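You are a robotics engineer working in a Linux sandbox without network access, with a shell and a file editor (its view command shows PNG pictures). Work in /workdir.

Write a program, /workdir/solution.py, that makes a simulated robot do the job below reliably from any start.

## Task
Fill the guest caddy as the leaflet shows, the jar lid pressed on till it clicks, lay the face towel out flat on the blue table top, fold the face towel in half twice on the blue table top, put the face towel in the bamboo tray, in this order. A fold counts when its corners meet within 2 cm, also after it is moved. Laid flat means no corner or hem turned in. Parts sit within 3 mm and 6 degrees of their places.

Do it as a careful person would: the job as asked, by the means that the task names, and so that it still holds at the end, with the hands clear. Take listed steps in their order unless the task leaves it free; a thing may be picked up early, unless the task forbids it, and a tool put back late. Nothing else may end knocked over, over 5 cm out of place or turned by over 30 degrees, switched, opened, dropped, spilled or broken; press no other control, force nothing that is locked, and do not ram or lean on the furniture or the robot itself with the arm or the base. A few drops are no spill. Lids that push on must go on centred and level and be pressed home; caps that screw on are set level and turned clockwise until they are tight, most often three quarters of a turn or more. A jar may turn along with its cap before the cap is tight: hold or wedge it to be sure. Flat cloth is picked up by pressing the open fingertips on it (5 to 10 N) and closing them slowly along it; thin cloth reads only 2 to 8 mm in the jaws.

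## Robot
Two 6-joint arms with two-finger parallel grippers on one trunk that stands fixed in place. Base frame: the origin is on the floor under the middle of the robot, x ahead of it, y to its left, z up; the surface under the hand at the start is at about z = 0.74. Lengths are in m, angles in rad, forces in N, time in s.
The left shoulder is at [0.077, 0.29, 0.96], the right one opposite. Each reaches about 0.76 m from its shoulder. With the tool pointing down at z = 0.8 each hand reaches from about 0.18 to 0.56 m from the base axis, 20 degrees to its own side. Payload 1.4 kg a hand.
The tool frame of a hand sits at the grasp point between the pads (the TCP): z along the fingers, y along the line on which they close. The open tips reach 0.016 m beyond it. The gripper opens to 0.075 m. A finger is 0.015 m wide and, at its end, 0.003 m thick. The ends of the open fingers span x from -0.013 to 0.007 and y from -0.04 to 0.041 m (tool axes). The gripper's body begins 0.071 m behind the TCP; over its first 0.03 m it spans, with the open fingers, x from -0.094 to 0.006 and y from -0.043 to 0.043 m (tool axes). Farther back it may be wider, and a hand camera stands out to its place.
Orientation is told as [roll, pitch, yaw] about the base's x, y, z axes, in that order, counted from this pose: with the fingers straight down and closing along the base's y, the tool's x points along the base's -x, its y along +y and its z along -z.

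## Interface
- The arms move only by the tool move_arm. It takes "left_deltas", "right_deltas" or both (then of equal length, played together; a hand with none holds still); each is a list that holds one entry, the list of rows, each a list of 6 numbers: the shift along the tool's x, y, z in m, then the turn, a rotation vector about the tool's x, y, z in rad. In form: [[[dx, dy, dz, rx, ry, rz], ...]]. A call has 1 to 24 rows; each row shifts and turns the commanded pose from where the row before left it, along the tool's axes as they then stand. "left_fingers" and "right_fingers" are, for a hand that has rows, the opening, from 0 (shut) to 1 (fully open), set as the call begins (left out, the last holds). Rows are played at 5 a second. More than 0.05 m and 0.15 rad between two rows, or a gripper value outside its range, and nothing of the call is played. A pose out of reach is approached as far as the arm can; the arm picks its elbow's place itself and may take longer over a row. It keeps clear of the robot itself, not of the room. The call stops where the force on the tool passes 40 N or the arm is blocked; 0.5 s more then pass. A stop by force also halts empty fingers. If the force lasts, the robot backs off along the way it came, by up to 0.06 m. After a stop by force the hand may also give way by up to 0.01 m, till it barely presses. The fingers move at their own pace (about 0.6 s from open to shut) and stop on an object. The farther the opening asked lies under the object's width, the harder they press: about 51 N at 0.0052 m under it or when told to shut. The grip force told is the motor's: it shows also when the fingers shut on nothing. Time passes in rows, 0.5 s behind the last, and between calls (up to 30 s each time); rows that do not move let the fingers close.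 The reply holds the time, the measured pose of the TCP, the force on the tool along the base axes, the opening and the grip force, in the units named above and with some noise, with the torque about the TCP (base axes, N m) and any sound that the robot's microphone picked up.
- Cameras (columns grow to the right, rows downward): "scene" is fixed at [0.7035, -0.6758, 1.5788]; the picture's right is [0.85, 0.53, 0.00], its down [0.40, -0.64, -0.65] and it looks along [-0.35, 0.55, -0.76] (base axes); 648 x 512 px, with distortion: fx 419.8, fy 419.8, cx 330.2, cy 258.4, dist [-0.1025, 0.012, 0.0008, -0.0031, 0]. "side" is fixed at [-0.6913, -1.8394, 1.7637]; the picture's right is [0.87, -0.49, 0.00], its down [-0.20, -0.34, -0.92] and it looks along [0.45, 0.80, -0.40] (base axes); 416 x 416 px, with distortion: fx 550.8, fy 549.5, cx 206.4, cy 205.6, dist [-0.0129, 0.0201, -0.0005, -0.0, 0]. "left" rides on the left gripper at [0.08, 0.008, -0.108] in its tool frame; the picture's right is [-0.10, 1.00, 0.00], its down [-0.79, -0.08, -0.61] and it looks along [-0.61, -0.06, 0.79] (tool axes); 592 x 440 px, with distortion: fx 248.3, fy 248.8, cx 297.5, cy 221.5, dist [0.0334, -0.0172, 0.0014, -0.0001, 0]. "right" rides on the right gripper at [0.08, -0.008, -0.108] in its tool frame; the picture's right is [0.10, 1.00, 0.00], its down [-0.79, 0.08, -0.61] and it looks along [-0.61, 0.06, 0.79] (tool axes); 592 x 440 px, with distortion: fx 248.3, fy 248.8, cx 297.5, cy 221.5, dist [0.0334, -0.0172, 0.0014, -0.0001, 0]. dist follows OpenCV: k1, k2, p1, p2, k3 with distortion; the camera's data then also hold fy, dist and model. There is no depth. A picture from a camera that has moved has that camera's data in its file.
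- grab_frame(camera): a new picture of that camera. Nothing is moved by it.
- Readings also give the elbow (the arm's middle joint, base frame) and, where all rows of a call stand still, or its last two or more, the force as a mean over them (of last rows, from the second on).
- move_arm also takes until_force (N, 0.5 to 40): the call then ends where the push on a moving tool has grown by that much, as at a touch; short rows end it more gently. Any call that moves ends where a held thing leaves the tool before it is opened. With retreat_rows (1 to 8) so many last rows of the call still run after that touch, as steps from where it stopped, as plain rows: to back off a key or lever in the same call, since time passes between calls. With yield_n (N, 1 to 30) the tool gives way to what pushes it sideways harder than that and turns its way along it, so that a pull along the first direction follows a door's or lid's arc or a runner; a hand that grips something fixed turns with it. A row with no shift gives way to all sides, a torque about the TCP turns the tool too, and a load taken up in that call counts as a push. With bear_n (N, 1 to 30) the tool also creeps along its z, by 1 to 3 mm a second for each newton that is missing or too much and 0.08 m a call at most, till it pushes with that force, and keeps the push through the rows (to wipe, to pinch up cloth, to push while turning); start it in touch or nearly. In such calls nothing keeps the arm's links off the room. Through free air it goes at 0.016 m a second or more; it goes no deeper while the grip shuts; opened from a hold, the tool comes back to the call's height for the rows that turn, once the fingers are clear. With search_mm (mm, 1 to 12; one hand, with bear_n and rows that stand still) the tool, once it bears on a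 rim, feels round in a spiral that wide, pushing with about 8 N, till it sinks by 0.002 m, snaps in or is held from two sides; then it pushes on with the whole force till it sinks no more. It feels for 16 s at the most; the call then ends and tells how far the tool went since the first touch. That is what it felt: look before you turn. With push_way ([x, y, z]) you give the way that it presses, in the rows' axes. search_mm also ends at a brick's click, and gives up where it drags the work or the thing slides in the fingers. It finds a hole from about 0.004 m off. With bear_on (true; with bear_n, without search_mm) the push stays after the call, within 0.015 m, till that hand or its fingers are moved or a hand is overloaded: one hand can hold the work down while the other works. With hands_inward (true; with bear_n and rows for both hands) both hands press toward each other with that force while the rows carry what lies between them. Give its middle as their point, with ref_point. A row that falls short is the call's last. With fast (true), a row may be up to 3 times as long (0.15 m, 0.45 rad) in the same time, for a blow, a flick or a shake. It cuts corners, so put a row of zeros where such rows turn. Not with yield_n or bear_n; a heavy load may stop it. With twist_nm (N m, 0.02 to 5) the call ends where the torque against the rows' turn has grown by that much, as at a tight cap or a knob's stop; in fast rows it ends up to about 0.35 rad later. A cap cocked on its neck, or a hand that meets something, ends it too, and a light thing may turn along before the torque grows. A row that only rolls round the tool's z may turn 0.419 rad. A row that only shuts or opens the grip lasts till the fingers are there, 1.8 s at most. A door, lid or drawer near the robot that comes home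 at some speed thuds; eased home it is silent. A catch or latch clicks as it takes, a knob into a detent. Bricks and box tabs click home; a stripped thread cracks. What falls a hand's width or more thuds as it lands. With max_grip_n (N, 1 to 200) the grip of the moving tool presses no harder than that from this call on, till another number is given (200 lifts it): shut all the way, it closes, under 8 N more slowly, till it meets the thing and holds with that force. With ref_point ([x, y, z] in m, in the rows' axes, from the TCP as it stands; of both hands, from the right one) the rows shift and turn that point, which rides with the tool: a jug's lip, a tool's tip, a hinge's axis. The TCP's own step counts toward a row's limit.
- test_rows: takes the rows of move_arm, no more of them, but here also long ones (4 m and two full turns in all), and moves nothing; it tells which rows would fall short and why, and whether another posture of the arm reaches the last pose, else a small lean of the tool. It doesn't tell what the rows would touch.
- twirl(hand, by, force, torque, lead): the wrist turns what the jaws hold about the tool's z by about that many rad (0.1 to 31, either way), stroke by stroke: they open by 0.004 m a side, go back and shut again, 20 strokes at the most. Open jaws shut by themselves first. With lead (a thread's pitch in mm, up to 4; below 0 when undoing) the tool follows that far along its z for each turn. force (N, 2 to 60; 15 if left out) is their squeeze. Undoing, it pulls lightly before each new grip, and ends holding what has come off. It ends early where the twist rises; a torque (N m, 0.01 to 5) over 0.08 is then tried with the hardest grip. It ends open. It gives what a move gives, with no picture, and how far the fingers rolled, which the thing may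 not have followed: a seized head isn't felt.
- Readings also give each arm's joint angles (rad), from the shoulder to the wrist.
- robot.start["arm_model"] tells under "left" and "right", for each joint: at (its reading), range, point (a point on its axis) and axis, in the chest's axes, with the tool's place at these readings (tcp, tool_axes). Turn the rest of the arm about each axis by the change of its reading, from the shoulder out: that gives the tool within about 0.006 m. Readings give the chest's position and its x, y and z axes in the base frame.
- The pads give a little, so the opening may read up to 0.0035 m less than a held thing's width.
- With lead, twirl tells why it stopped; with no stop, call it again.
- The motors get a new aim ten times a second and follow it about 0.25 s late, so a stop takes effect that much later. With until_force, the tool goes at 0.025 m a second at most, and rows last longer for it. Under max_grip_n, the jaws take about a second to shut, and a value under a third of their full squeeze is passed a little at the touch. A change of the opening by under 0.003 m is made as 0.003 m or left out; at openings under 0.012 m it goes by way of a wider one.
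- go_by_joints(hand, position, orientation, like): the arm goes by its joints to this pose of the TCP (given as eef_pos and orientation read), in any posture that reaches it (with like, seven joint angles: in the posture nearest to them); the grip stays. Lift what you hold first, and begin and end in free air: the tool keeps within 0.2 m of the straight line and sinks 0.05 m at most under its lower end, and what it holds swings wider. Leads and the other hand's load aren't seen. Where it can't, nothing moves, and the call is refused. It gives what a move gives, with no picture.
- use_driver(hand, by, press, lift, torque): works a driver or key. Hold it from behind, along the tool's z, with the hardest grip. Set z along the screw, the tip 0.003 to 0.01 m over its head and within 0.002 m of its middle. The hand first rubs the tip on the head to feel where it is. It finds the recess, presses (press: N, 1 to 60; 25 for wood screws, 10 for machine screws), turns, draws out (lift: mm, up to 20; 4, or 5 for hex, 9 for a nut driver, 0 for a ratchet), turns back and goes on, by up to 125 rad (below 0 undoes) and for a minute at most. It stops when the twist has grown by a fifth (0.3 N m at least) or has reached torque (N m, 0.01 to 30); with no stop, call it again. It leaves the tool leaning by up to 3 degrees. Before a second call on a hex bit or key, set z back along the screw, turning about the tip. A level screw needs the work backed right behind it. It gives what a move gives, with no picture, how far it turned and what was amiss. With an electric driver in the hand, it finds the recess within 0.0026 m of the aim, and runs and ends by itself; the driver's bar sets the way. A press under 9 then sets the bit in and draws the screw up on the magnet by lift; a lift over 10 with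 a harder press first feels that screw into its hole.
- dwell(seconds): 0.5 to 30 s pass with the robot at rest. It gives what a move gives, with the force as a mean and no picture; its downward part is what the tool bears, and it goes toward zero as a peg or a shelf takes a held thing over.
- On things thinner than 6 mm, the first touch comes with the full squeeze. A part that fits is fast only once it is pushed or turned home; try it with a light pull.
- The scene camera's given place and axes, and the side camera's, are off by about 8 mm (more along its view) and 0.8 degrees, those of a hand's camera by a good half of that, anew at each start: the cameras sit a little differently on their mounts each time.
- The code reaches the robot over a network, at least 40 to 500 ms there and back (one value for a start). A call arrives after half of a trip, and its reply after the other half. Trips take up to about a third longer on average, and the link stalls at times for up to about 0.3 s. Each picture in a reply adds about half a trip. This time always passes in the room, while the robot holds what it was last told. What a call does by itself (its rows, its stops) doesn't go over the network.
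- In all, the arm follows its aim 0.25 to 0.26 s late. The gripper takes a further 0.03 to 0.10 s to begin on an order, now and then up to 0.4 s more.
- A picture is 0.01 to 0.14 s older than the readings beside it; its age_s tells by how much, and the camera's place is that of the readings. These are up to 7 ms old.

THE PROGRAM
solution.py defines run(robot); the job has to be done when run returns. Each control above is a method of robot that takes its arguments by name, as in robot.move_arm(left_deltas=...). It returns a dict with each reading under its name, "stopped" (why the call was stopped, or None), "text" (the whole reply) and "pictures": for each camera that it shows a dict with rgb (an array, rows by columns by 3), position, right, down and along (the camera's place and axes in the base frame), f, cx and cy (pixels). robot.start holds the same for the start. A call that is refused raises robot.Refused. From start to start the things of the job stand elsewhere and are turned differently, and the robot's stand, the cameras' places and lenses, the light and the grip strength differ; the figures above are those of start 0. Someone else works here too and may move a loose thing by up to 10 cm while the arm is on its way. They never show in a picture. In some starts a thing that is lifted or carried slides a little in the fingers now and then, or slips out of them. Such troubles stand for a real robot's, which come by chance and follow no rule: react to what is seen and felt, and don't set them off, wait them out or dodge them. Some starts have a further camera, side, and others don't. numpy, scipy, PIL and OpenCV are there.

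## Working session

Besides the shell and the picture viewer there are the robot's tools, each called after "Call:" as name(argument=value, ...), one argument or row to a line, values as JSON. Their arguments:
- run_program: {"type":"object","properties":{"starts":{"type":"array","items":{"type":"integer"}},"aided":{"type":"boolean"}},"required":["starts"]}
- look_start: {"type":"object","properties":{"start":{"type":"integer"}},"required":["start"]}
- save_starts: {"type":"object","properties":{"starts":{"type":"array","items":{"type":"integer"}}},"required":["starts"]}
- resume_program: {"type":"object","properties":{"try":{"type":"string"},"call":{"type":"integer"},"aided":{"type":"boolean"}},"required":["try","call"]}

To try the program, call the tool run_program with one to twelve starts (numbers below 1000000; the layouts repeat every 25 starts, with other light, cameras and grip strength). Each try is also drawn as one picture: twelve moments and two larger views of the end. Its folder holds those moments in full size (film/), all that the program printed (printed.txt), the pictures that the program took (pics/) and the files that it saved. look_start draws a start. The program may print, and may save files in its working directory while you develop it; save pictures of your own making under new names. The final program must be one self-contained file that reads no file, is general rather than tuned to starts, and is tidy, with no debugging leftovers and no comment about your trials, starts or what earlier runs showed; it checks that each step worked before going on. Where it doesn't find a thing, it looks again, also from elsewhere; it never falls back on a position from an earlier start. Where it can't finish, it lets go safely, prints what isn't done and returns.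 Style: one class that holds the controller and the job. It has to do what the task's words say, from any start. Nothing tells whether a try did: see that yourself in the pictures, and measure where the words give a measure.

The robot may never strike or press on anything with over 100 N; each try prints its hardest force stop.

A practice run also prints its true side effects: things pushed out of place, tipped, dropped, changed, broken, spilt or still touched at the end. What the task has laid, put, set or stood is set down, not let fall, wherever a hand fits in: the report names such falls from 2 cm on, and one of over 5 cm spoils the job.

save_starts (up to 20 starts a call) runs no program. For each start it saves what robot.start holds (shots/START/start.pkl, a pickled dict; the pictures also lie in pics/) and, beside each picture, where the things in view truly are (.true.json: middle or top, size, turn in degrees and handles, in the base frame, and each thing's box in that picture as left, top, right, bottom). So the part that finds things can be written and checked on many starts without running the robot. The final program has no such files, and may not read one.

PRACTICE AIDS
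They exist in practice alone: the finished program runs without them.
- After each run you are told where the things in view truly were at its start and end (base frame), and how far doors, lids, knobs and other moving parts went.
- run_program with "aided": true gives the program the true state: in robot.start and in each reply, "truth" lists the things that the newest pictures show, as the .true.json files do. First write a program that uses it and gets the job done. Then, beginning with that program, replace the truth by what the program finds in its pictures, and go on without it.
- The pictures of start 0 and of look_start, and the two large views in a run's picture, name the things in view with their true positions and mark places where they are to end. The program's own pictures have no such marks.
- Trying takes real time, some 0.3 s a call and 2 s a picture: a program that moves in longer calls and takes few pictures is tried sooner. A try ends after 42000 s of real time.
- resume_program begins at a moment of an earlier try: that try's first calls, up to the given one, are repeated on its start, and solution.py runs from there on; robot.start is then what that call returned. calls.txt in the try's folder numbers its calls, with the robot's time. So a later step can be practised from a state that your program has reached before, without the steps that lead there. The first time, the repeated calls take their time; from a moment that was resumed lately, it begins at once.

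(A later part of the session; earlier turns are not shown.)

View /workdir/view/a.png

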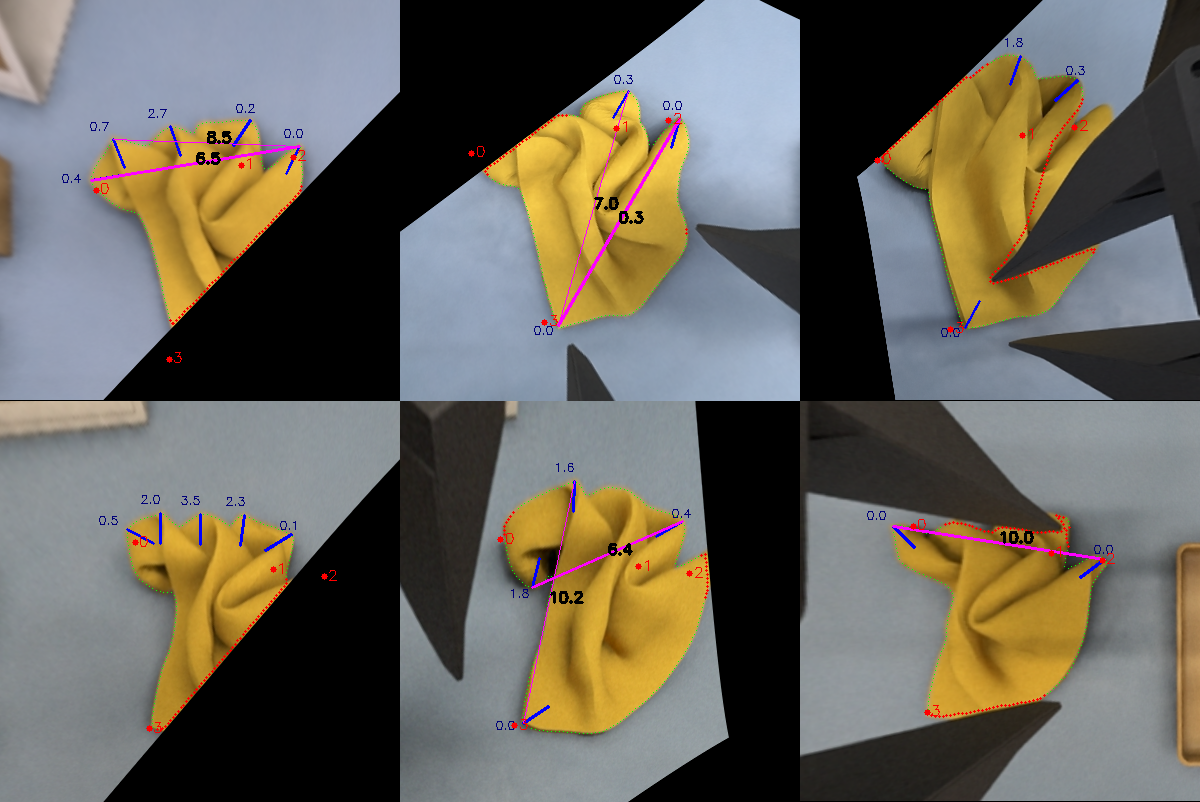

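```bash
cd /workdir/dev; cat > sights.py <<'EOF'
import re,glob,ast,sys,numpy as np
for d in sorted(glob.glob('/workdir/runs/%s_start*'%sys.argv[1])):
    E={'left':[],'right':[]}; c=None; st=''
    for l in open(d+'/log.txt'):
        m=re.match(r'\[(\d+) \d+\] (\S+) (\[\[.*?\]\]) open',l)
        if m: c=np.array(ast.literal_eval(m[3]),float)
        if 'STEP' in l: st=l.split()[-1]
        m=re.match(r'\[(\d+) \d+\] near (\S+) (\[.*?\])',l)
        if m and st=='f1':
            p=np.array(ast.literal_eval(m[3])); t=c[np.argmin(np.linalg.norm(c[:,:2]-p,axis=1))]; E[m[2]].append(','.join('%d'%x for x in p-t[:2]))
        if ' find ' in l: f=re.findall(r'(?:caddy|tray) \[(\S+), (\S+),',l)
    if E['left']: print(d[14:],'marks',' '.join('%.0f,%.0f'%(float(a),float(b)) for a,b in f),'| L',*E['left'][:2],'| R',*E['right'][:2])
EOF
python sights.py '04[67]'; cat t_filt.py | head -50; cat ../src/30_vision.py | sed -n 1,110p
```

```text
046_start1 marks -3,-4 | L -14,-4 2,-4 | R -13,1 0,-5
046_start15 marks 3,-1 4,-20 | L -5,-16 5,-7 | R 5,-14 12,-7
046_start26 marks -2,-4 | L -9,-4 2,-6 | R -6,-8 5,-7
046_start31 marks -1,0 -4,-4 | L -6,2 4,-2 | R -8,3 3,-3
046_start56 marks -1,0 -4,-5 | L -8,0 4,-6 | R -13,-2 4,-5
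046_start6 marks 3,-0 -3,-6 | L -3,-1 4,-4 | R -16,1 4,-8
046_start65 marks -2,18 8,-9 | L -6,5 3,8 | R -12,0 8,4
047_start15 marks 3,-1 3,-20 | L -1,-4 4,-8 | R -11,-9 9,-11
047_start26 marks -2,-4 | L -7,-5 10,-10 | R -10,-8 3,-8
047_start31 marks -0,0 -4,-4 | L -6,1 2,-3 | R -5,-7 4,-4
047_start56 marks -1,1 -4,-5 | L -9,-5 3,-4 | R -7,-9 3,-8
047_start6 marks 3,-1 -4,-7 | L -6,0 2,-6 | R -13,-1 3,-8
047_start65 marks -2,17 9,-10 | L -11,-2 1,9 | R 2,2 17,8
047_start76 marks -1,-4 | L -6,-2 2,-2 | R -3,-5 5,-8
047_start81 marks -2,2 -4,-4 | L -8,1 2,-5 | R -10,0 2,-4
from lib import *
import lib
from ld import ld
class Fake:
    def __init__(s,start): s.start=start
    def grab_frame(s,camera): return {'pictures':{camera:s.pic}}
ft=lib.fit_thing
LOG=[]
def ft2(view,name,p,axes,spread,*a,**k):
    f=ft(view,name,p,axes,spread,*a,**k); LOG.append((name,f,f.twist@np.linalg.solve(spread,f.twist))); return f
lib.fit_thing=ft2
for r in sys.argv[1:]:
    D=ld(r); s=int(r.split('start')[1]); st=load(s); rb=Fake(st); J=GuestCaddyJob(rb); T=truth(s)
    ims=[]
    for e in D['log']:
        if e['cam'] not in HANDS: continue
        rb.pic=e['pic']; J.reading=e['read']; LOG.clear(); t0=time.time()
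        v=J.look(e['cam'])
        print(e['cam'][0],'%.1fs'%(time.time()-t0),' | '.join('%s %d %.2f s%.0f'%(n,f.count,f.share,su) for n,f,su in LOG),[(n[0],((J.things[n].p-true_pose(T[{'caddy':'guest caddy','tray':'bamboo tray'}[n]])[0])[:2]*1000).round(1).tolist()) for n in v.landmarks],(J.mean[LASTING[v.hand]]*1000).round(),(J.mean[MOUNT[v.hand]]*1000).round(1))
        o=big(v,2)
        for n in v.landmarks:
            th=J.things[n]; dots(o,project(v,outline(v,n,th.p,th.axes)[0]),2)
            if n=='caddy': dots(o,project(v,bright_edges(v,n,th.p,th.axes)[0]),2,(255,0,0))
        ims.append(o[:600])
    montage(ims[:9],3,'view/a.png',0.55)


# ---------------------------------------------------------------------------- pictures

def make_view(picture):
    """A picture with its lens and its camera's place; axes holds right, down and along as rows."""
    axes = np.array([picture["right"], picture["down"], picture["along"]], float)
    matrix = np.array([[picture["f"], 0.0, picture["cx"]],
                       [0.0, picture.get("fy", picture["f"]), picture["cy"]], [0.0, 0.0, 1.0]])
    return Record(rgb=np.asarray(picture["rgb"], np.float32), matrix=matrix,
                  dist=np.array(picture.get("dist", np.zeros(5)), float),
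                  place=np.array(picture["position"], float), axes=rot(rotvec(axes)), masks={})


def project(view, points):
    local = (points - view.place) @ view.axes.T
    depth = np.maximum(local[..., 2], 1e-3)
    x, y = local[..., 0] / depth, local[..., 1] / depth
    k1, k2, p1, p2, k3 = view.dist
    r2 = np.minimum(x * x + y * y, 2.6)
    radial = 1 + r2 * (k1 + r2 * (k2 + r2 * k3))
    xy = np.stack([x * radial + 2 * p1 * x * y + p2 * (r2 + 2 * x * x),
                   y * radial + 2 * p2 * x * y + p1 * (r2 + 2 * y * y)], -1)
    return np.clip(xy, -8, 8) * np.diag(view.matrix)[:2] + view.matrix[:2, 2]


def on_plane(view, pixels, z):
    """Where the rays through the pixels meet the level z."""
    xy = cv2.undistortPoints(np.array(pixels, float).reshape(-1, 1, 2), view.matrix, view.dist)
    rays = np.column_stack([xy[:, 0], np.ones(len(xy))]) @ view.axes
    return view.place + rays * ((z - view.place[2]) / np.minimum(rays[:, 2:], -1e-3))


def sample(image, pixels, outside=0.0):
    """The image at the given places, an array of shape (n, 2) or (n, m, 2)."""
    pixels = np.asarray(pixels, np.float32)
    grid = pixels.reshape(len(pixels), -1, 2)
    values = cv2.remap(image, grid[..., 0], grid[..., 1], cv2.INTER_LINEAR,
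                       borderMode=cv2.BORDER_CONSTANT, borderValue=(outside,) * 3)
    return values.reshape(pixels.shape[:-1] + image.shape[2:])


def in_picture(view, pixels, border=3):
    size = np.array(view.rgb.shape[1::-1])
    return ((pixels >= border) & (pixels < size - border)).all(-1)


def glare(view):
    """The share of the picture's upper half that is overexposed."""
    return (view.rgb[:len(view.rgb) // 2, :, 1] > 250).mean()


def table_colour(view):
    """The colour of the table top in this picture, or None where too little of it shows."""
    grid = np.mgrid[0.3:0.6:0.006, -0.45:0.5:0.006].reshape(2, -1).T
    pixels = project(view, np.column_stack([grid, np.full(len(grid), TABLE)]))
    pixels = pixels[in_picture(view, pixels)]
    if len(pixels) < 300:
        return None
    colours = sample(cv2.blur(view.rgb, (3, 3)), pixels) + 4
    chroma = np.log(colours[:, [0, 2]] / colours[:, [1]])
    bluish = (chroma[:, 1] - chroma[:, 0] > -0.08) & (chroma[:, 0] > -0.35) \
        & (chroma[:, 0] < 0.12) & (chroma[:, 1] < 0.25) & (colours[:, 1] > 75)
    if bluish.sum() < max(250, 0.3 * len(pixels)):
        return None
    middle = np.median(chroma[bluish], 0)
    return np.median(colours[bluish & (norm(chroma - middle) < 0.06)], 0)


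def balance(view, table):
    """Gives the view its colours as counted from the table's, and marks what is dark grey."""
    logs = np.log((cv2.GaussianBlur(view.rgb, (0, 0), 0.9) + 4) / table.astype(np.float32))
    view.red, view.blue = logs[..., 0] - logs[..., 1], logs[..., 2] - logs[..., 1]
    view.light = logs[..., 1]
    grey = (np.abs(view.red - 0.1) < 0.2) & (np.abs(view.blue + 0.12) < 0.22)
    dark = (grey & (view.light < -0.75)).astype(np.uint8)
    view.dark = cv2.morphologyEx(dark, cv2.MORPH_OPEN, np.ones((3, 3), np.uint8))


def colour_mask(view, colours):
    """How well each pixel agrees with one of the colours, from 0 to 1."""
    for colour in colours:
        if colour not in view.masks:
            red, blue, red_spread, blue_spread = COLOURS[colour]
            redder, bluer = view.red - red, view.blue - blue
            if colour in ("wood", "towel", "white"):
                # Channels at their limit make warm colours look greyer than they are.
                redder -= np.minimum(redder, 0.0) * (view.rgb[..., 0] > 248)
                bluer -= np.clip(bluer, 0.0, 0.22) * (view.rgb[..., 1] > 250)
            far = (redder / red_spread) ** 2 + (bluer / blue_spread) ** 2
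            view.masks[colour] = ((1 - view.dark) / (1 + far ** 3)).astype(np.float32)
    return np.maximum.reduce([view.masks[colour] for colour in colours])


def draw_bodies(canvas, view, bodies, p, axes, corner=(0, 0)):
    for body in bodies:
        hull = cv2.convexHull((project(view, body @ axes.T + p) - corner).astype(np.float32))
        cv2.fillConvexPoly(canvas, np.round(hull * 8).astype(np.int32), 1, shift=3)


def hidden_by(view, things, grow=3):
    """Mask of the hand and of the things, each given as (name, place, axes)."""
    canvas = view.own.copy()
    for name, p, axes in things:
        draw_bodies(canvas, view, SHAPES[name].bodies, p, axes)
    return cv2.dilate(canvas, np.ones((2 * grow + 1,) * 2, np.uint8))


def overlap(view, name, mask, hidden, p, axes):
    """How well the thing at this pose covers the mask (1 at best), and how much of it shows."""
```

```bash
cd /workdir/dev; cat > tt.py <<'EOF'
from lib import *
import lib
ft=lib.fit_thing; LOG=[]
def ft2(view,name,p,axes,spread,*a,**k):
    f=ft(view,name,p,axes,spread,*a,**k); LOG.append((name,f,f.twist@np.linalg.solve(spread,f.twist))); return f
lib.fit_thing=ft2
ims=[]
for r in sys.argv[1:]:
  T=layout(int(r.split('start')[1])); print(r)
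  for n,J,v,rr in replay(r,12):
    print(n,v.hand[0],' | '.join('%s %d %.2f s%.0f'%(n,f.count,f.share,su) for n,f,su in LOG),[(n[0],((J.things[n].p-true_pose(T[{'caddy':'guest caddy','tray':'bamboo tray'}[n]])[0])[:2]*1000).round().tolist()) for n in J.things],(J.mean[LASTING[v.hand]]*1000).round(),(J.mean[SHIFT[v.hand]]*1000).round(),(J.mean[MOUNT[v.hand]]*1000).round()); LOG.clear()
    if r==sys.argv[1]: ims.append(overlay(J,v,1,(0,330)))
montage(ims,3,'../view/a.png',.85,None,None)
EOF
python tt.py 047_start65 047_start15 047_start6
```

```text
047_start65
2 l caddy 252 0.98 s2 [('c', [-6.0, 15.0])] [-0.  4. 15. 59.  0.  3.] [11. 14.  1.] [-4. -2.  4.  2.  0. -4.]
3 r tray 378 0.95 s4 [('c', [-6.0, 15.0]), ('t', [5.0, -18.0])] [ -0.  -1. -20. -78.  -8.   2.] [-15. -18.   1.] [-1.  2. -1. -8.  2.  5.]
5 l caddy 173 0.98 s4 | tray 0 0.00 s0 | tray 12 0.04 s0 [('c', [-7.0, 21.0]), ('t', [5.0, -18.0])] [ -9. -16.  18.  81.  -7. -19.] [17. 17. -4.] [-6. -2.  3.  3. -0. -4.]
6 r tray 312 0.95 s7 [('c', [-7.0, 21.0]), ('t', [11.0, -19.0])] [ 17.   2. -23. -80.  -5.  34.] [-12. -24.  -0.] [-4.  3. -3. -8.  1.  5.]
8 l  [('c', [-7.0, 21.0]), ('t', [11.0, -19.0])] [ -9. -16.  18.  81.  -7. -19.] [17. 17. -4.] [-6. -2.  3.  3. -0. -4.]
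9 r tray 335 0.94 s5 [('c', [-7.0, 21.0]), ('t', [6.0, -17.0])] [  6. -10. -22. -69.  -5.  37.] [-13. -19.  -3.] [-4.  6. -3. -8.  1.  4.]
11 l caddy 215 1.00 s2 [('c', [-6.0, 20.0]), ('t', [6.0, -17.0])] [-10. -11.  18.  77.  -7. -21.] [16. 16. -2.] [-3. -2.  4.  3.  0. -4.]
12 r caddy 70 0.92 s6 [('c', [-2.0, 17.0]), ('t', [9.0, -10.0])] [ 21. -18. -15. -68.  -6.  40.] [ -9. -18.  -4.] [-4.  5. -3. -8.  1.  5.]
047_start15
2 l caddy 253 0.99 s2 [('c', [1.0, 0.0])] [ 0.  9. 13. 54. -1. -2.] [15. -2.  3.] [ 4. -1.  1.  3. -0. -3.]
3 r tray 390 0.97 s4 [('c', [1.0, 0.0]), ('t', [5.0, -17.0])] [ -0.  -3. -20. -79.  -8.   2.] [-16. -18.  -0.] [ 1. -5. -3.  3. -0. -2.]
5 l caddy 183 0.99 s3 | tray 0 0.00 s0 | tray 79 0.22 s3 [('c', [1.0, 0.0]), ('t', [5.0, -17.0])] [ -7.  -5.  15.  69.  -6. -13.] [20. -4. -1.] [ 2.  1. -1.  3. -0. -4.]
6 r tray 284 0.83 s5 [('c', [1.0, 0.0]), ('t', [8.0, -21.0])] [  6.   5. -22. -85.  -2.  45.] [-16. -22.   0.] [-2. -6. -4.  3. -1. -2.]
8 l caddy 123 1.00 s4 [('c', [3.0, -3.0]), ('t', [8.0, -21.0])] [ 11. -16.  16.  76.  -5. -15.] [23. -1. -5.] [ 2.  3. -1.  3. -0. -4.]
9 r tray 325 0.90 s2 [('c', [3.0, -3.0]), ('t', [6.0, -19.0])] [ -1.  -1. -22. -78.  -4.  38.] [-16. -19.  -1.] [-2. -6. -4.  3. -1. -2.]
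11 l caddy 210 0.98 s5 [('c', [2.0, -4.0]), ('t', [6.0, -19.0])] [ 13.  -9.  17.  76.  -6. -17.] [23.  0. -2.] [ 6.  1.  2.  3.  0. -4.]
12 r caddy 78 0.84 s4 [('c', [3.0, -1.0]), ('t', [3.0, -20.0])] [ -2.   2. -26. -76.  -3.  37.] [-19. -19.  -2.] [-2. -6. -4.  3. -1. -2.]
047_start6
2 l caddy 256 1.00 s1 | tray 105 0.27 s0 [('c', [11.0, -10.0])] [  0.  -3.  -6. -23.  12.   0.] [-3. -6. -3.] [ 6. -3. -3.  3. 11.  2.]
3 r tray 357 0.99 s1 [('c', [11.0, -10.0]), ('t', [-2.0, -11.0])] [  0.  -1.  -4. -18.  31.  -2.] [-7. -0.  1.] [ 3. -8. -3.  1.  0. -8.]
5 l caddy 213 1.00 s7 | tray 0 0.00 s0 [('c', [4.0, 1.0]), ('t', [-2.0, -11.0])] [  3. -25.  -1.  -5.  22.  69.] [ 2.  1. -7.] [ 5. -1. -4.  3. 10.  2.]
6 r tray 266 0.86 s1 [('c', [4.0, 1.0]), ('t', [-4.0, -7.0])] [ -1.  -1.  -4. -15.  30. -27.] [-7.  1.  1.] [ 4. -9. -3.  1.  0. -8.]
8 l caddy 146 1.00 s3 [('c', [4.0, 1.0]), ('t', [-4.0, -7.0])] [  4. -29.  -1.  -5.  24.  67.] [ 2.  1. -9.] [ 5.  3. -5.  3. 10.  2.]
9 r tray 322 0.87 s2 [('c', [4.0, 1.0]), ('t', [-4.0, -7.0])] [ -0.  -2.  -5. -17.  29. -33.] [-7.  1.  0.] [ 5. -7. -3.  1.  1. -8.]
11 l caddy 184 1.00 s2 [('c', [3.0, -1.0]), ('t', [-4.0, -7.0])] [  5. -22.  -1.  -9.  22.  67.] [ 1.  1. -6.] [ 5.  2. -5.  3. 10.  2.]
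12 r  [('c', [3.0, -1.0]), ('t', [-4.0, -7.0])] [ -0.  -2.  -5. -17.  29. -33.] [-7.  1.  0.] [ 5. -7. -3.  1.  1. -8.]
```

View /workdir/view/a.png

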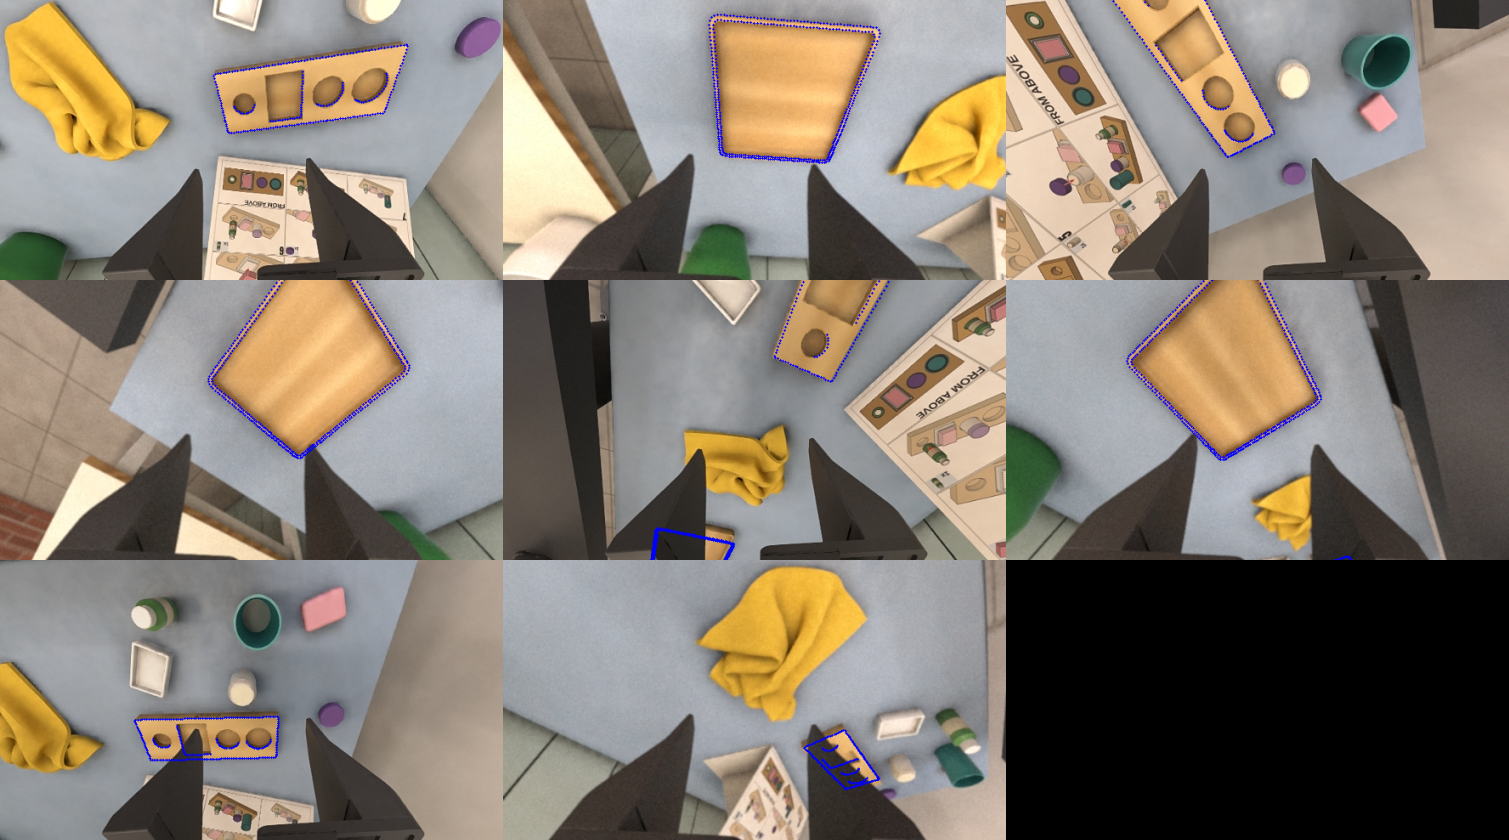

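```bash
cd /workdir/dev; cat > tt.py <<'EOF'
from lib import *
import lib,inspect,textwrap
src=open('/tmp/all.py').read()
R={}
for d in sorted(glob.glob('/workdir/runs/0*_start*'),reverse=True):
    s=int(d.split('start')[1])
    if s not in R and os.path.exists(d+'/states.pkl'): R[s]=d.split('/')[-1]
print(R)
a=src.index('    def __init__(self, robot):'); b=src.index('    # ----',a)
for name,line in (('start','self.aims[hand]'),('ahead','reach(self.arms[hand], np.array([0.4, 0.29 * SIDE[hand], 0.8]), DOWN)[0]'),('zero','self.arms[hand].zero')):
    exec(textwrap.dedent(src[a:b]).replace('forward(self.arms[hand], self.aims[hand])','forward(self.arms[hand], %s)'%line),vars(lib)); GuestCaddyJob.__init__=lib.__init__; out=[]
    for s,r in sorted(R.items()):
        if name!='start' or 1:
            T=layout(s)
            try:
                for n,J,v,rr in replay(r,12): pass
            except Exception as e: continue
            out.append('%d:'%s+'/'.join('%.0f,%.0f'%tuple((J.things[n].p-true_pose(T[{'caddy':'guest caddy','tray':'bamboo tray'}[n]])[0])[:2]*1000) for n in J.things if {'caddy':'guest caddy','tray':'bamboo tray'}[n] in T))
    print(name,*out,flush=True)
    if name=='ahead': print([ (s,np.round(load(s)['left_eef_pos'],2).tolist(),np.round(load(s)['arm_model']['left']['tcp'],2).tolist()) for s in (0,1,15,6)]); break
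EOF
time python tt.py
```

```text
{90: '047_start90', 81: '047_start81', 76: '047_start76', 65: '047_start65', 6: '047_start6', 56: '047_start56', 51: '047_start51', 40: '047_start40', 31: '047_start31', 26: '047_start26', 15: '047_start15', 1: '047_start1', 7: '046_start7', 57: '046_start57', 32: '046_start32', 9: '012_start9'}
start 1:-4,-3/-1,-3 6:3,-1/-4,-7 7:-1,-1/-7,0 9:-2,12/-5,4 15:3,-1/3,-20 26:-2,-5/-1,-4 31:-0,0/-4,-4 32:-1,-1/-6,0 40:1,0/6,-17 51:-2,-4/-1,-3 56:-1,1/-4,-5 57:0,-1/-6,0 65:-2,17/9,-10 76:-1,-4/-1,-4 81:-2,2/-4,-4 90:2,2/6,-15
ahead 1:-5,1/-5,1 6:-4,-0/-3,-1 7:-2,-1/-7,0 9:-0,3/0,-4 15:2,-0/-5,-2 26:-3,-0/-4,0 31:-4,1/-4,0 32:-1,-1/-6,0 40:-0,5/-3,-5 51:-2,-0/-2,0 56:-5,1/-3,-0 57:-1,-1/-6,0 65:1,-0/-8,-2 76:-2,-0/-3,-0 81:-5,2/-4,-0 90:-0,4/-6,-7
[(0, [0.3, 0.14, 0.96], [0.3, 0.14, 0.0]), (1, [0.31, 0.12, 0.96], [0.31, 0.12, 0.0]), (15, [0.31, 0.25, 1.01], [0.31, 0.25, 0.05]), (6, [0.2, 0.52, 1.02], [0.2, 0.52, 0.06])]
real	0m45.125s
user	0m43.494s
sys	0m0.603s
```

```bash
cd /workdir; cat > /tmp/e.py <<'EOF'
import sys; sys.path.insert(0,'/workdir/dev')
from ed import edit
edit('src/50_core.py',
("            # The readings put the TCP within", "            tie = ", '''            # Straight ahead of the shoulder the readings put the TCP within millimetres, so the
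            # two errors largely cancel there.
            arm = self.arms[hand]
            ahead = reach(arm, at(arm.points[0] + [0.34, 0.0, 0.0], TABLE + 0.06), DOWN)[0]
            tcp, _, *joints = forward(arm, ahead)
'''))
edit('src/35_cloth.py',
("# shuts across one of the corner's edges.", "# After no", """# shuts across the hem that is lifted; across the other edge the towel hangs askew.
TWISTS = {-0.8: 0.0, 2.35: 0.2, 1.57: 0.6, 0.0: 0.8, np.pi: 0.8, -1.57: 1.0, 0.8: 1.2, -2.35: 1.3}
"""),
("DRAG = 0.045 ", "DRAG = 0.06  "))
edit('src/57_plan.py',
("""        if goals:
            self.travel(goals, OPENING)""", """        if goals:
            if arms_gap(self.arms, {hand: self.angles(hand) for hand in HANDS}, OPENING) < 0.025:
                self.move({hand: [self.lifted(hand, (p + [0.0, SIDE[hand] * 0.03, 0.02], axes), 0.0)]
                           for hand in HANDS for p, axes in [self.pose(hand)]}, step=0.015)
            self.travel(goals, OPENING)"""))
edit('src/70_towel.py',
("PINCH) > 0.012", "PINCH) > 0.022"),
("path=((0.045, 0.03), (0.045, -0.005), (-0.025, -0.04))", "path=((0.085, 0.025), (0.08, 0.01), (-0.02, -0.035))"),
("tops, 0.025, rest=3)", "tops, 0.025, rest=6)"),
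("over(hand, lengths[hand] + path[0][0], 0.32)]", "over(hand, lengths[hand] + path[0][0], 0.31)]"),
("inside=0.024,", "inside=0.013,"),
('bias={"left": 0.006, "right": 0.011}):', 'bias={"left": 0.003, "right": 0.009}, drops=()):'),
("""        lines = swung([self.tip(hand) for hand in HANDS],
                      [line[0] for line in along((0.17""", "        self.let_slip({hand: -0.025 * ahead", """        for hang, roll, first, middle, last in drops:
            lines = swung([self.tip(hand) for hand in HANDS],
                          [line[0] for line in along((hang, 0.0)).values()], (0.0, 0.0, 0.3, 0.65, 1.0))
            self.carry({hand: [*map(at, line, TABLE + np.array([0.06, 0.15, 0.165, 0.165, 0.165]))]
                        for hand, line in zip(HANDS, lines)}, leaning(roll), 0.015, rest=6)
            self.carry(along(*first), leaning(middle), 0.012)
            self.carry(along(*last), leaning(0.7), 0.012)
"""),
("""            views.append(self.look(hand))
            cloth = cloth_outline(views, z)
""", """            views.append(self.look(hand))
            cloth = cloth_outline(views, z)
"""),
("""                points = cloth.points[~cloth.seen][::5]
""", """                beyond = cloth.points[~cloth.seen][::5]
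                points = np.vstack([beyond + 0.02 * unit(beyond - cloth.middle), cloth.points[::60]])
"""),
)
EOF
python /tmp/e.py; cat > dev/x6.py <<'EOF'
PATHS = dict(D=((.085, .025), (.08, .01), (-.02, -.035)), E=((.065, .025), (.06, -.005), (-.03, -.04)))
DROPS = [(.17, 0., ((.16, .14), (.115, .1)), .42, ((.055, .045), (.025, .028), (.005, .018))),
         (.21, 0., ((.2, .14), (.14, .11)), .42, ((.06, .05), (.03, .028), (.005, .018))),
         (.23, .4, ((.21, .135), (.13, .1)), .6, ((.06, .045), (.035, .022), (.005, .016)))]
after('carry', ('lay', 'f1'))
def true_flat(J):
    c = tw(J)[:, :2]; o = np.argsort([heading(p - c.mean(0)) for p in c]); c = c[o]
    c = np.roll(c, -np.argmin(c @ [1., -1.]), 0); s = norm(np.roll(c, -1, 0) - c)
    return c, s.min() > .28 and min(s[1], s[3]) > .285 and J.robot.thing('face towel')['lies_open'] > .97
def main(robot):
    n = start_number(robot); k = n // 25 + n % 25
    order = [(0, 1, 2), (2, 0, 1), (1, 0, 2), (0, 2, 1)][k % 4]; log('VARIANT', order)
    vary('fold_once', drops=[DROPS[i] for i in order])
    J = towel_job(robot); sq = J.towel_place()
    for i in range(5):
        c, neat = true_flat(J)
        if neat and i >= 1: break
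        if J.robot.thing('face towel')['lies_open'] > .9:
            plan = J.plan_lay(Record(ends=corners_of(c)[:2]), sq)
        else:
            cl = J.see_towel(sq + [.04, 0]); plan = J.best_lay(cl, sq)
        v = 'DE'[(n // 25 + i) % 2]; log('PATH', v)
        try: J.lay(plan, sq, PATHS[v]) if plan else J.shake_out(cl, sq, 0)
        except Trouble: J.put_cloth_down(sq)
    else: return
    pts = c
    for i, f in enumerate((J.fold_once, J.fold_again, J.put_in_tray)):
        cl = J.see_towel(pts, CLOTH + (0, .003, .008)[i])
        pts = f(quadrangle(cl).corners, sq)
    J.see_towel(pts, CLOTH + .012); J.park(*HANDS); rel(J, 'END')
run = tapped(main)
EOF
dev/build.sh dev/spy.py dev/xw.py dev/x6.py; python dev/smoke.py 047_start15 70 | tail -3; cd dev; cat > tt.py <<'EOF'
from t_dry import *
exec(open('x6.py').read().split('after(')[0])
for s in (1,3,6,7,15,19,22):
    J=full_job(s); dry(J); sq=J.towel_place(); J.notes=[];J.step=0
    import lib; GuestCaddyJob.pinch.__defaults__=(lambda v,c:c.xy,)
    plan=J.plan_lay(Record(ends=corners_of(sq)[:2]),sq); J.notes=[]
    try: J.lay(plan,sq); J.notes.append('|'); J.fold_once(sq,sq,drops=DROPS)
    except Trouble as e: J.notes.append(str(e))
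    print(s,[p.put.attitude[:2].round(1).tolist() for p in plan.values()],*J.notes,'gap %.3f'%J.gap)
EOF
python tt.py
```

```text
2088 solution.py
SystemError: smoke done


1 [[-1.6, 0.0], [1.6, 0.0]] l2:1.2 r3:0.9 [0.00 -0.00] | l p0.3 r p0.3 l10:0.2 r15:0.2 l16:0.4 r17:0.1 r21:0.2 l22:0.1 r27:0.2 [0.70 -0.50] gap 0.027
3 [[1.4, 0.0], [1.4, 0.0]] l2:1.0 r3:0.7 [-0.00 -0.00] | l p0.3 r p0.3 r11:0.2 r17:0.4 [0.70 -0.70] l28:0.1 gap 0.027
6 [[0.8, 0.0], [1.6, 0.0]] l2:0.8 r3:0.8 [-0.00 -0.00] l6:0.1 | l p0.3 r p0.3 r11:0.2 r17:0.4 [0.70 -0.70] l28:0.1 gap 0.038
7 [[-1.6, 0.0], [1.6, 0.0]] l2:1.1 r3:0.7 [0.00 -0.00] | l p0.3 r p0.3 l10:0.3 r15:0.1 l16:0.4 r17:0.1 r21:0.1 l22:0.2 r27:0.1 [0.70 -0.60] r29:0.3 gap 0.032
15 [[0.8, -0.2], [1.6, 0.0]] l2:0.8 r3:0.7 [-0.00 -0.00] | l p0.3 r p0.3 r11:0.2 r17:0.4 [0.70 -0.70] l28:0.1 gap 0.053
19 [[-1.6, 0.0], [1.6, 0.0]] l2:1.4!1 r3:1.0 the left hand cannot reach [ 0.7  -0.06  1.05] gap 0.039
22 [[-1.6, 0.0], [1.6, 0.0]] l2:1.4 r3:1.0 [0.00 -0.00] | l p0.3 r p0.3 l10:0.3 r15:0.1 l16:0.4 r17:0.1 r21:0.1 l22:0.2 r27:0.1 [0.70 -0.60] r29:0.1 gap 0.030
```

```bash
cd /workdir; sed -i 's/PINCH) > 0.022/PINCH) > 0.015/' src/70_towel.py; cd dev; cat >> tt.py <<'EOF'
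D=run_log('047_start6'); J=restore('047_start6',41,D)[0]
for i in (42,43,44,45,46,47):
    n,kw,rr=D['calls'][i-1]
    if n=='move_arm': J.reading=rr; print(i,'gap %.3f'%arms_gap(J.arms,{h:J.angles(h) for h in HANDS},.042),[(np.round(J.tip(h),2).tolist(),np.round(J.attitude(h),1).tolist()) for h in HANDS])
EOF
sed -i 's/for s in (1,3,6,7,15,19,22)/for s in (3,6,15)/' tt.py; python tt.py
```

```text
3 [[-1.8, 0.0], [1.4, 0.0]] l2:1.0 r3:0.7 [0.00 -0.00] | l p0.3 r p0.3 r11:0.2 r17:0.4 [0.70 -0.70] l28:0.1 gap 0.014
6 [[0.8, 0.0], [1.6, 0.0]] l2:0.8 r3:0.8 [-0.00 -0.00] l6:0.1 | l p0.3 r p0.3 r11:0.2 r17:0.4 [0.70 -0.70] l28:0.1 gap 0.038
15 [[0.8, -0.2], [1.6, 0.0]] l2:0.8 r3:0.7 [-0.00 -0.00] | l p0.3 r p0.3 r11:0.2 r17:0.4 [0.70 -0.70] l28:0.1 gap 0.053
42 gap 0.016 [([0.27, 0.11, 0.8], [-1.6, -0.0, -0.0]), ([0.25, -0.16, 0.79], [1.5, -0.0, 0.0])]
43 gap 0.013 [([0.27, 0.1, 0.78], [-1.6, 0.0, 0.0]), ([0.26, -0.16, 0.79], [1.5, -0.0, 0.0])]
44 gap 0.015 [([0.27, 0.1, 0.77], [-1.6, -0.0, -0.0]), ([0.26, -0.16, 0.79], [1.5, -0.0, 0.0])]
45 gap 0.013 [([0.27, 0.1, 0.77], [-1.6, -0.0, -0.0]), ([0.26, -0.15, 0.79], [1.5, 0.0, 0.0])]
46 gap 0.012 [([0.27, 0.1, 0.77], [-1.6, -0.0, -0.0]), ([0.26, -0.15, 0.79], [1.5, 0.0, 0.0])]
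47 gap 0.012 [([0.27, 0.1, 0.77], [-1.6, -0.0, -0.0]), ([0.26, -0.15, 0.79], [1.5, 0.0, 0.0])]
```

```bash
cd /workdir; ls; wc -l src/*.py; ls dev | tr '\n' ' '; ls runs | tail -15
```

```text
__pycache__
dev
pics
runs
shots
solution.py
src
start0
view
   28 src/00_head.py
  125 src/10_geom.py
   78 src/20_shapes.py
  287 src/30_vision.py
  198 src/35_cloth.py
  122 src/37_body.py
  204 src/50_core.py
  109 src/55_move.py
  117 src/57_plan.py
   75 src/60_find.py
  132 src/65_parts.py
  441 src/70_towel.py
 1916 total
base.py build.sh cam.py colstat.py e1.py e2.py e3.py ed.py errm.py f2.py fits.pkl folds.py harness.py hp.py lays.py ld.py lg.sh lib.py montage.py pics.py rs.py see.sh seq.sh sights.py sim.py smoke.py snaps.sh spy.py src_old_api stack.py t_a.py t_arms.py t_cl.py t_cl2.py t_cor.py t_dry.py t_err.py t_filt.py t_fing.py t_flip.py t_fric.py t_hang.py t_kp.py t_lay.py t_leaf.py t_pe.py t_pin.py t_plan.py t_plan2.py t_room.py t_sc.py t_self.py t_self2.py t_self3.py t_top.py t_tp.py t_tr.py t_tr2.py t_tw.py t_two.py tt.py v0.py x1.py x10.py x11.py x12.py x13.py x14.py x2.py x3.py x4.py x5.py x6.py x7.py x8.py x9.py xc.py xr.py xt.py xw.py 046_start6
046_start65
046_start7
047_start1
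047_start15
047_start26
047_start31
047_start40
047_start51
047_start56
047_start6
047_start65
047_start76
047_start81
047_start90
```

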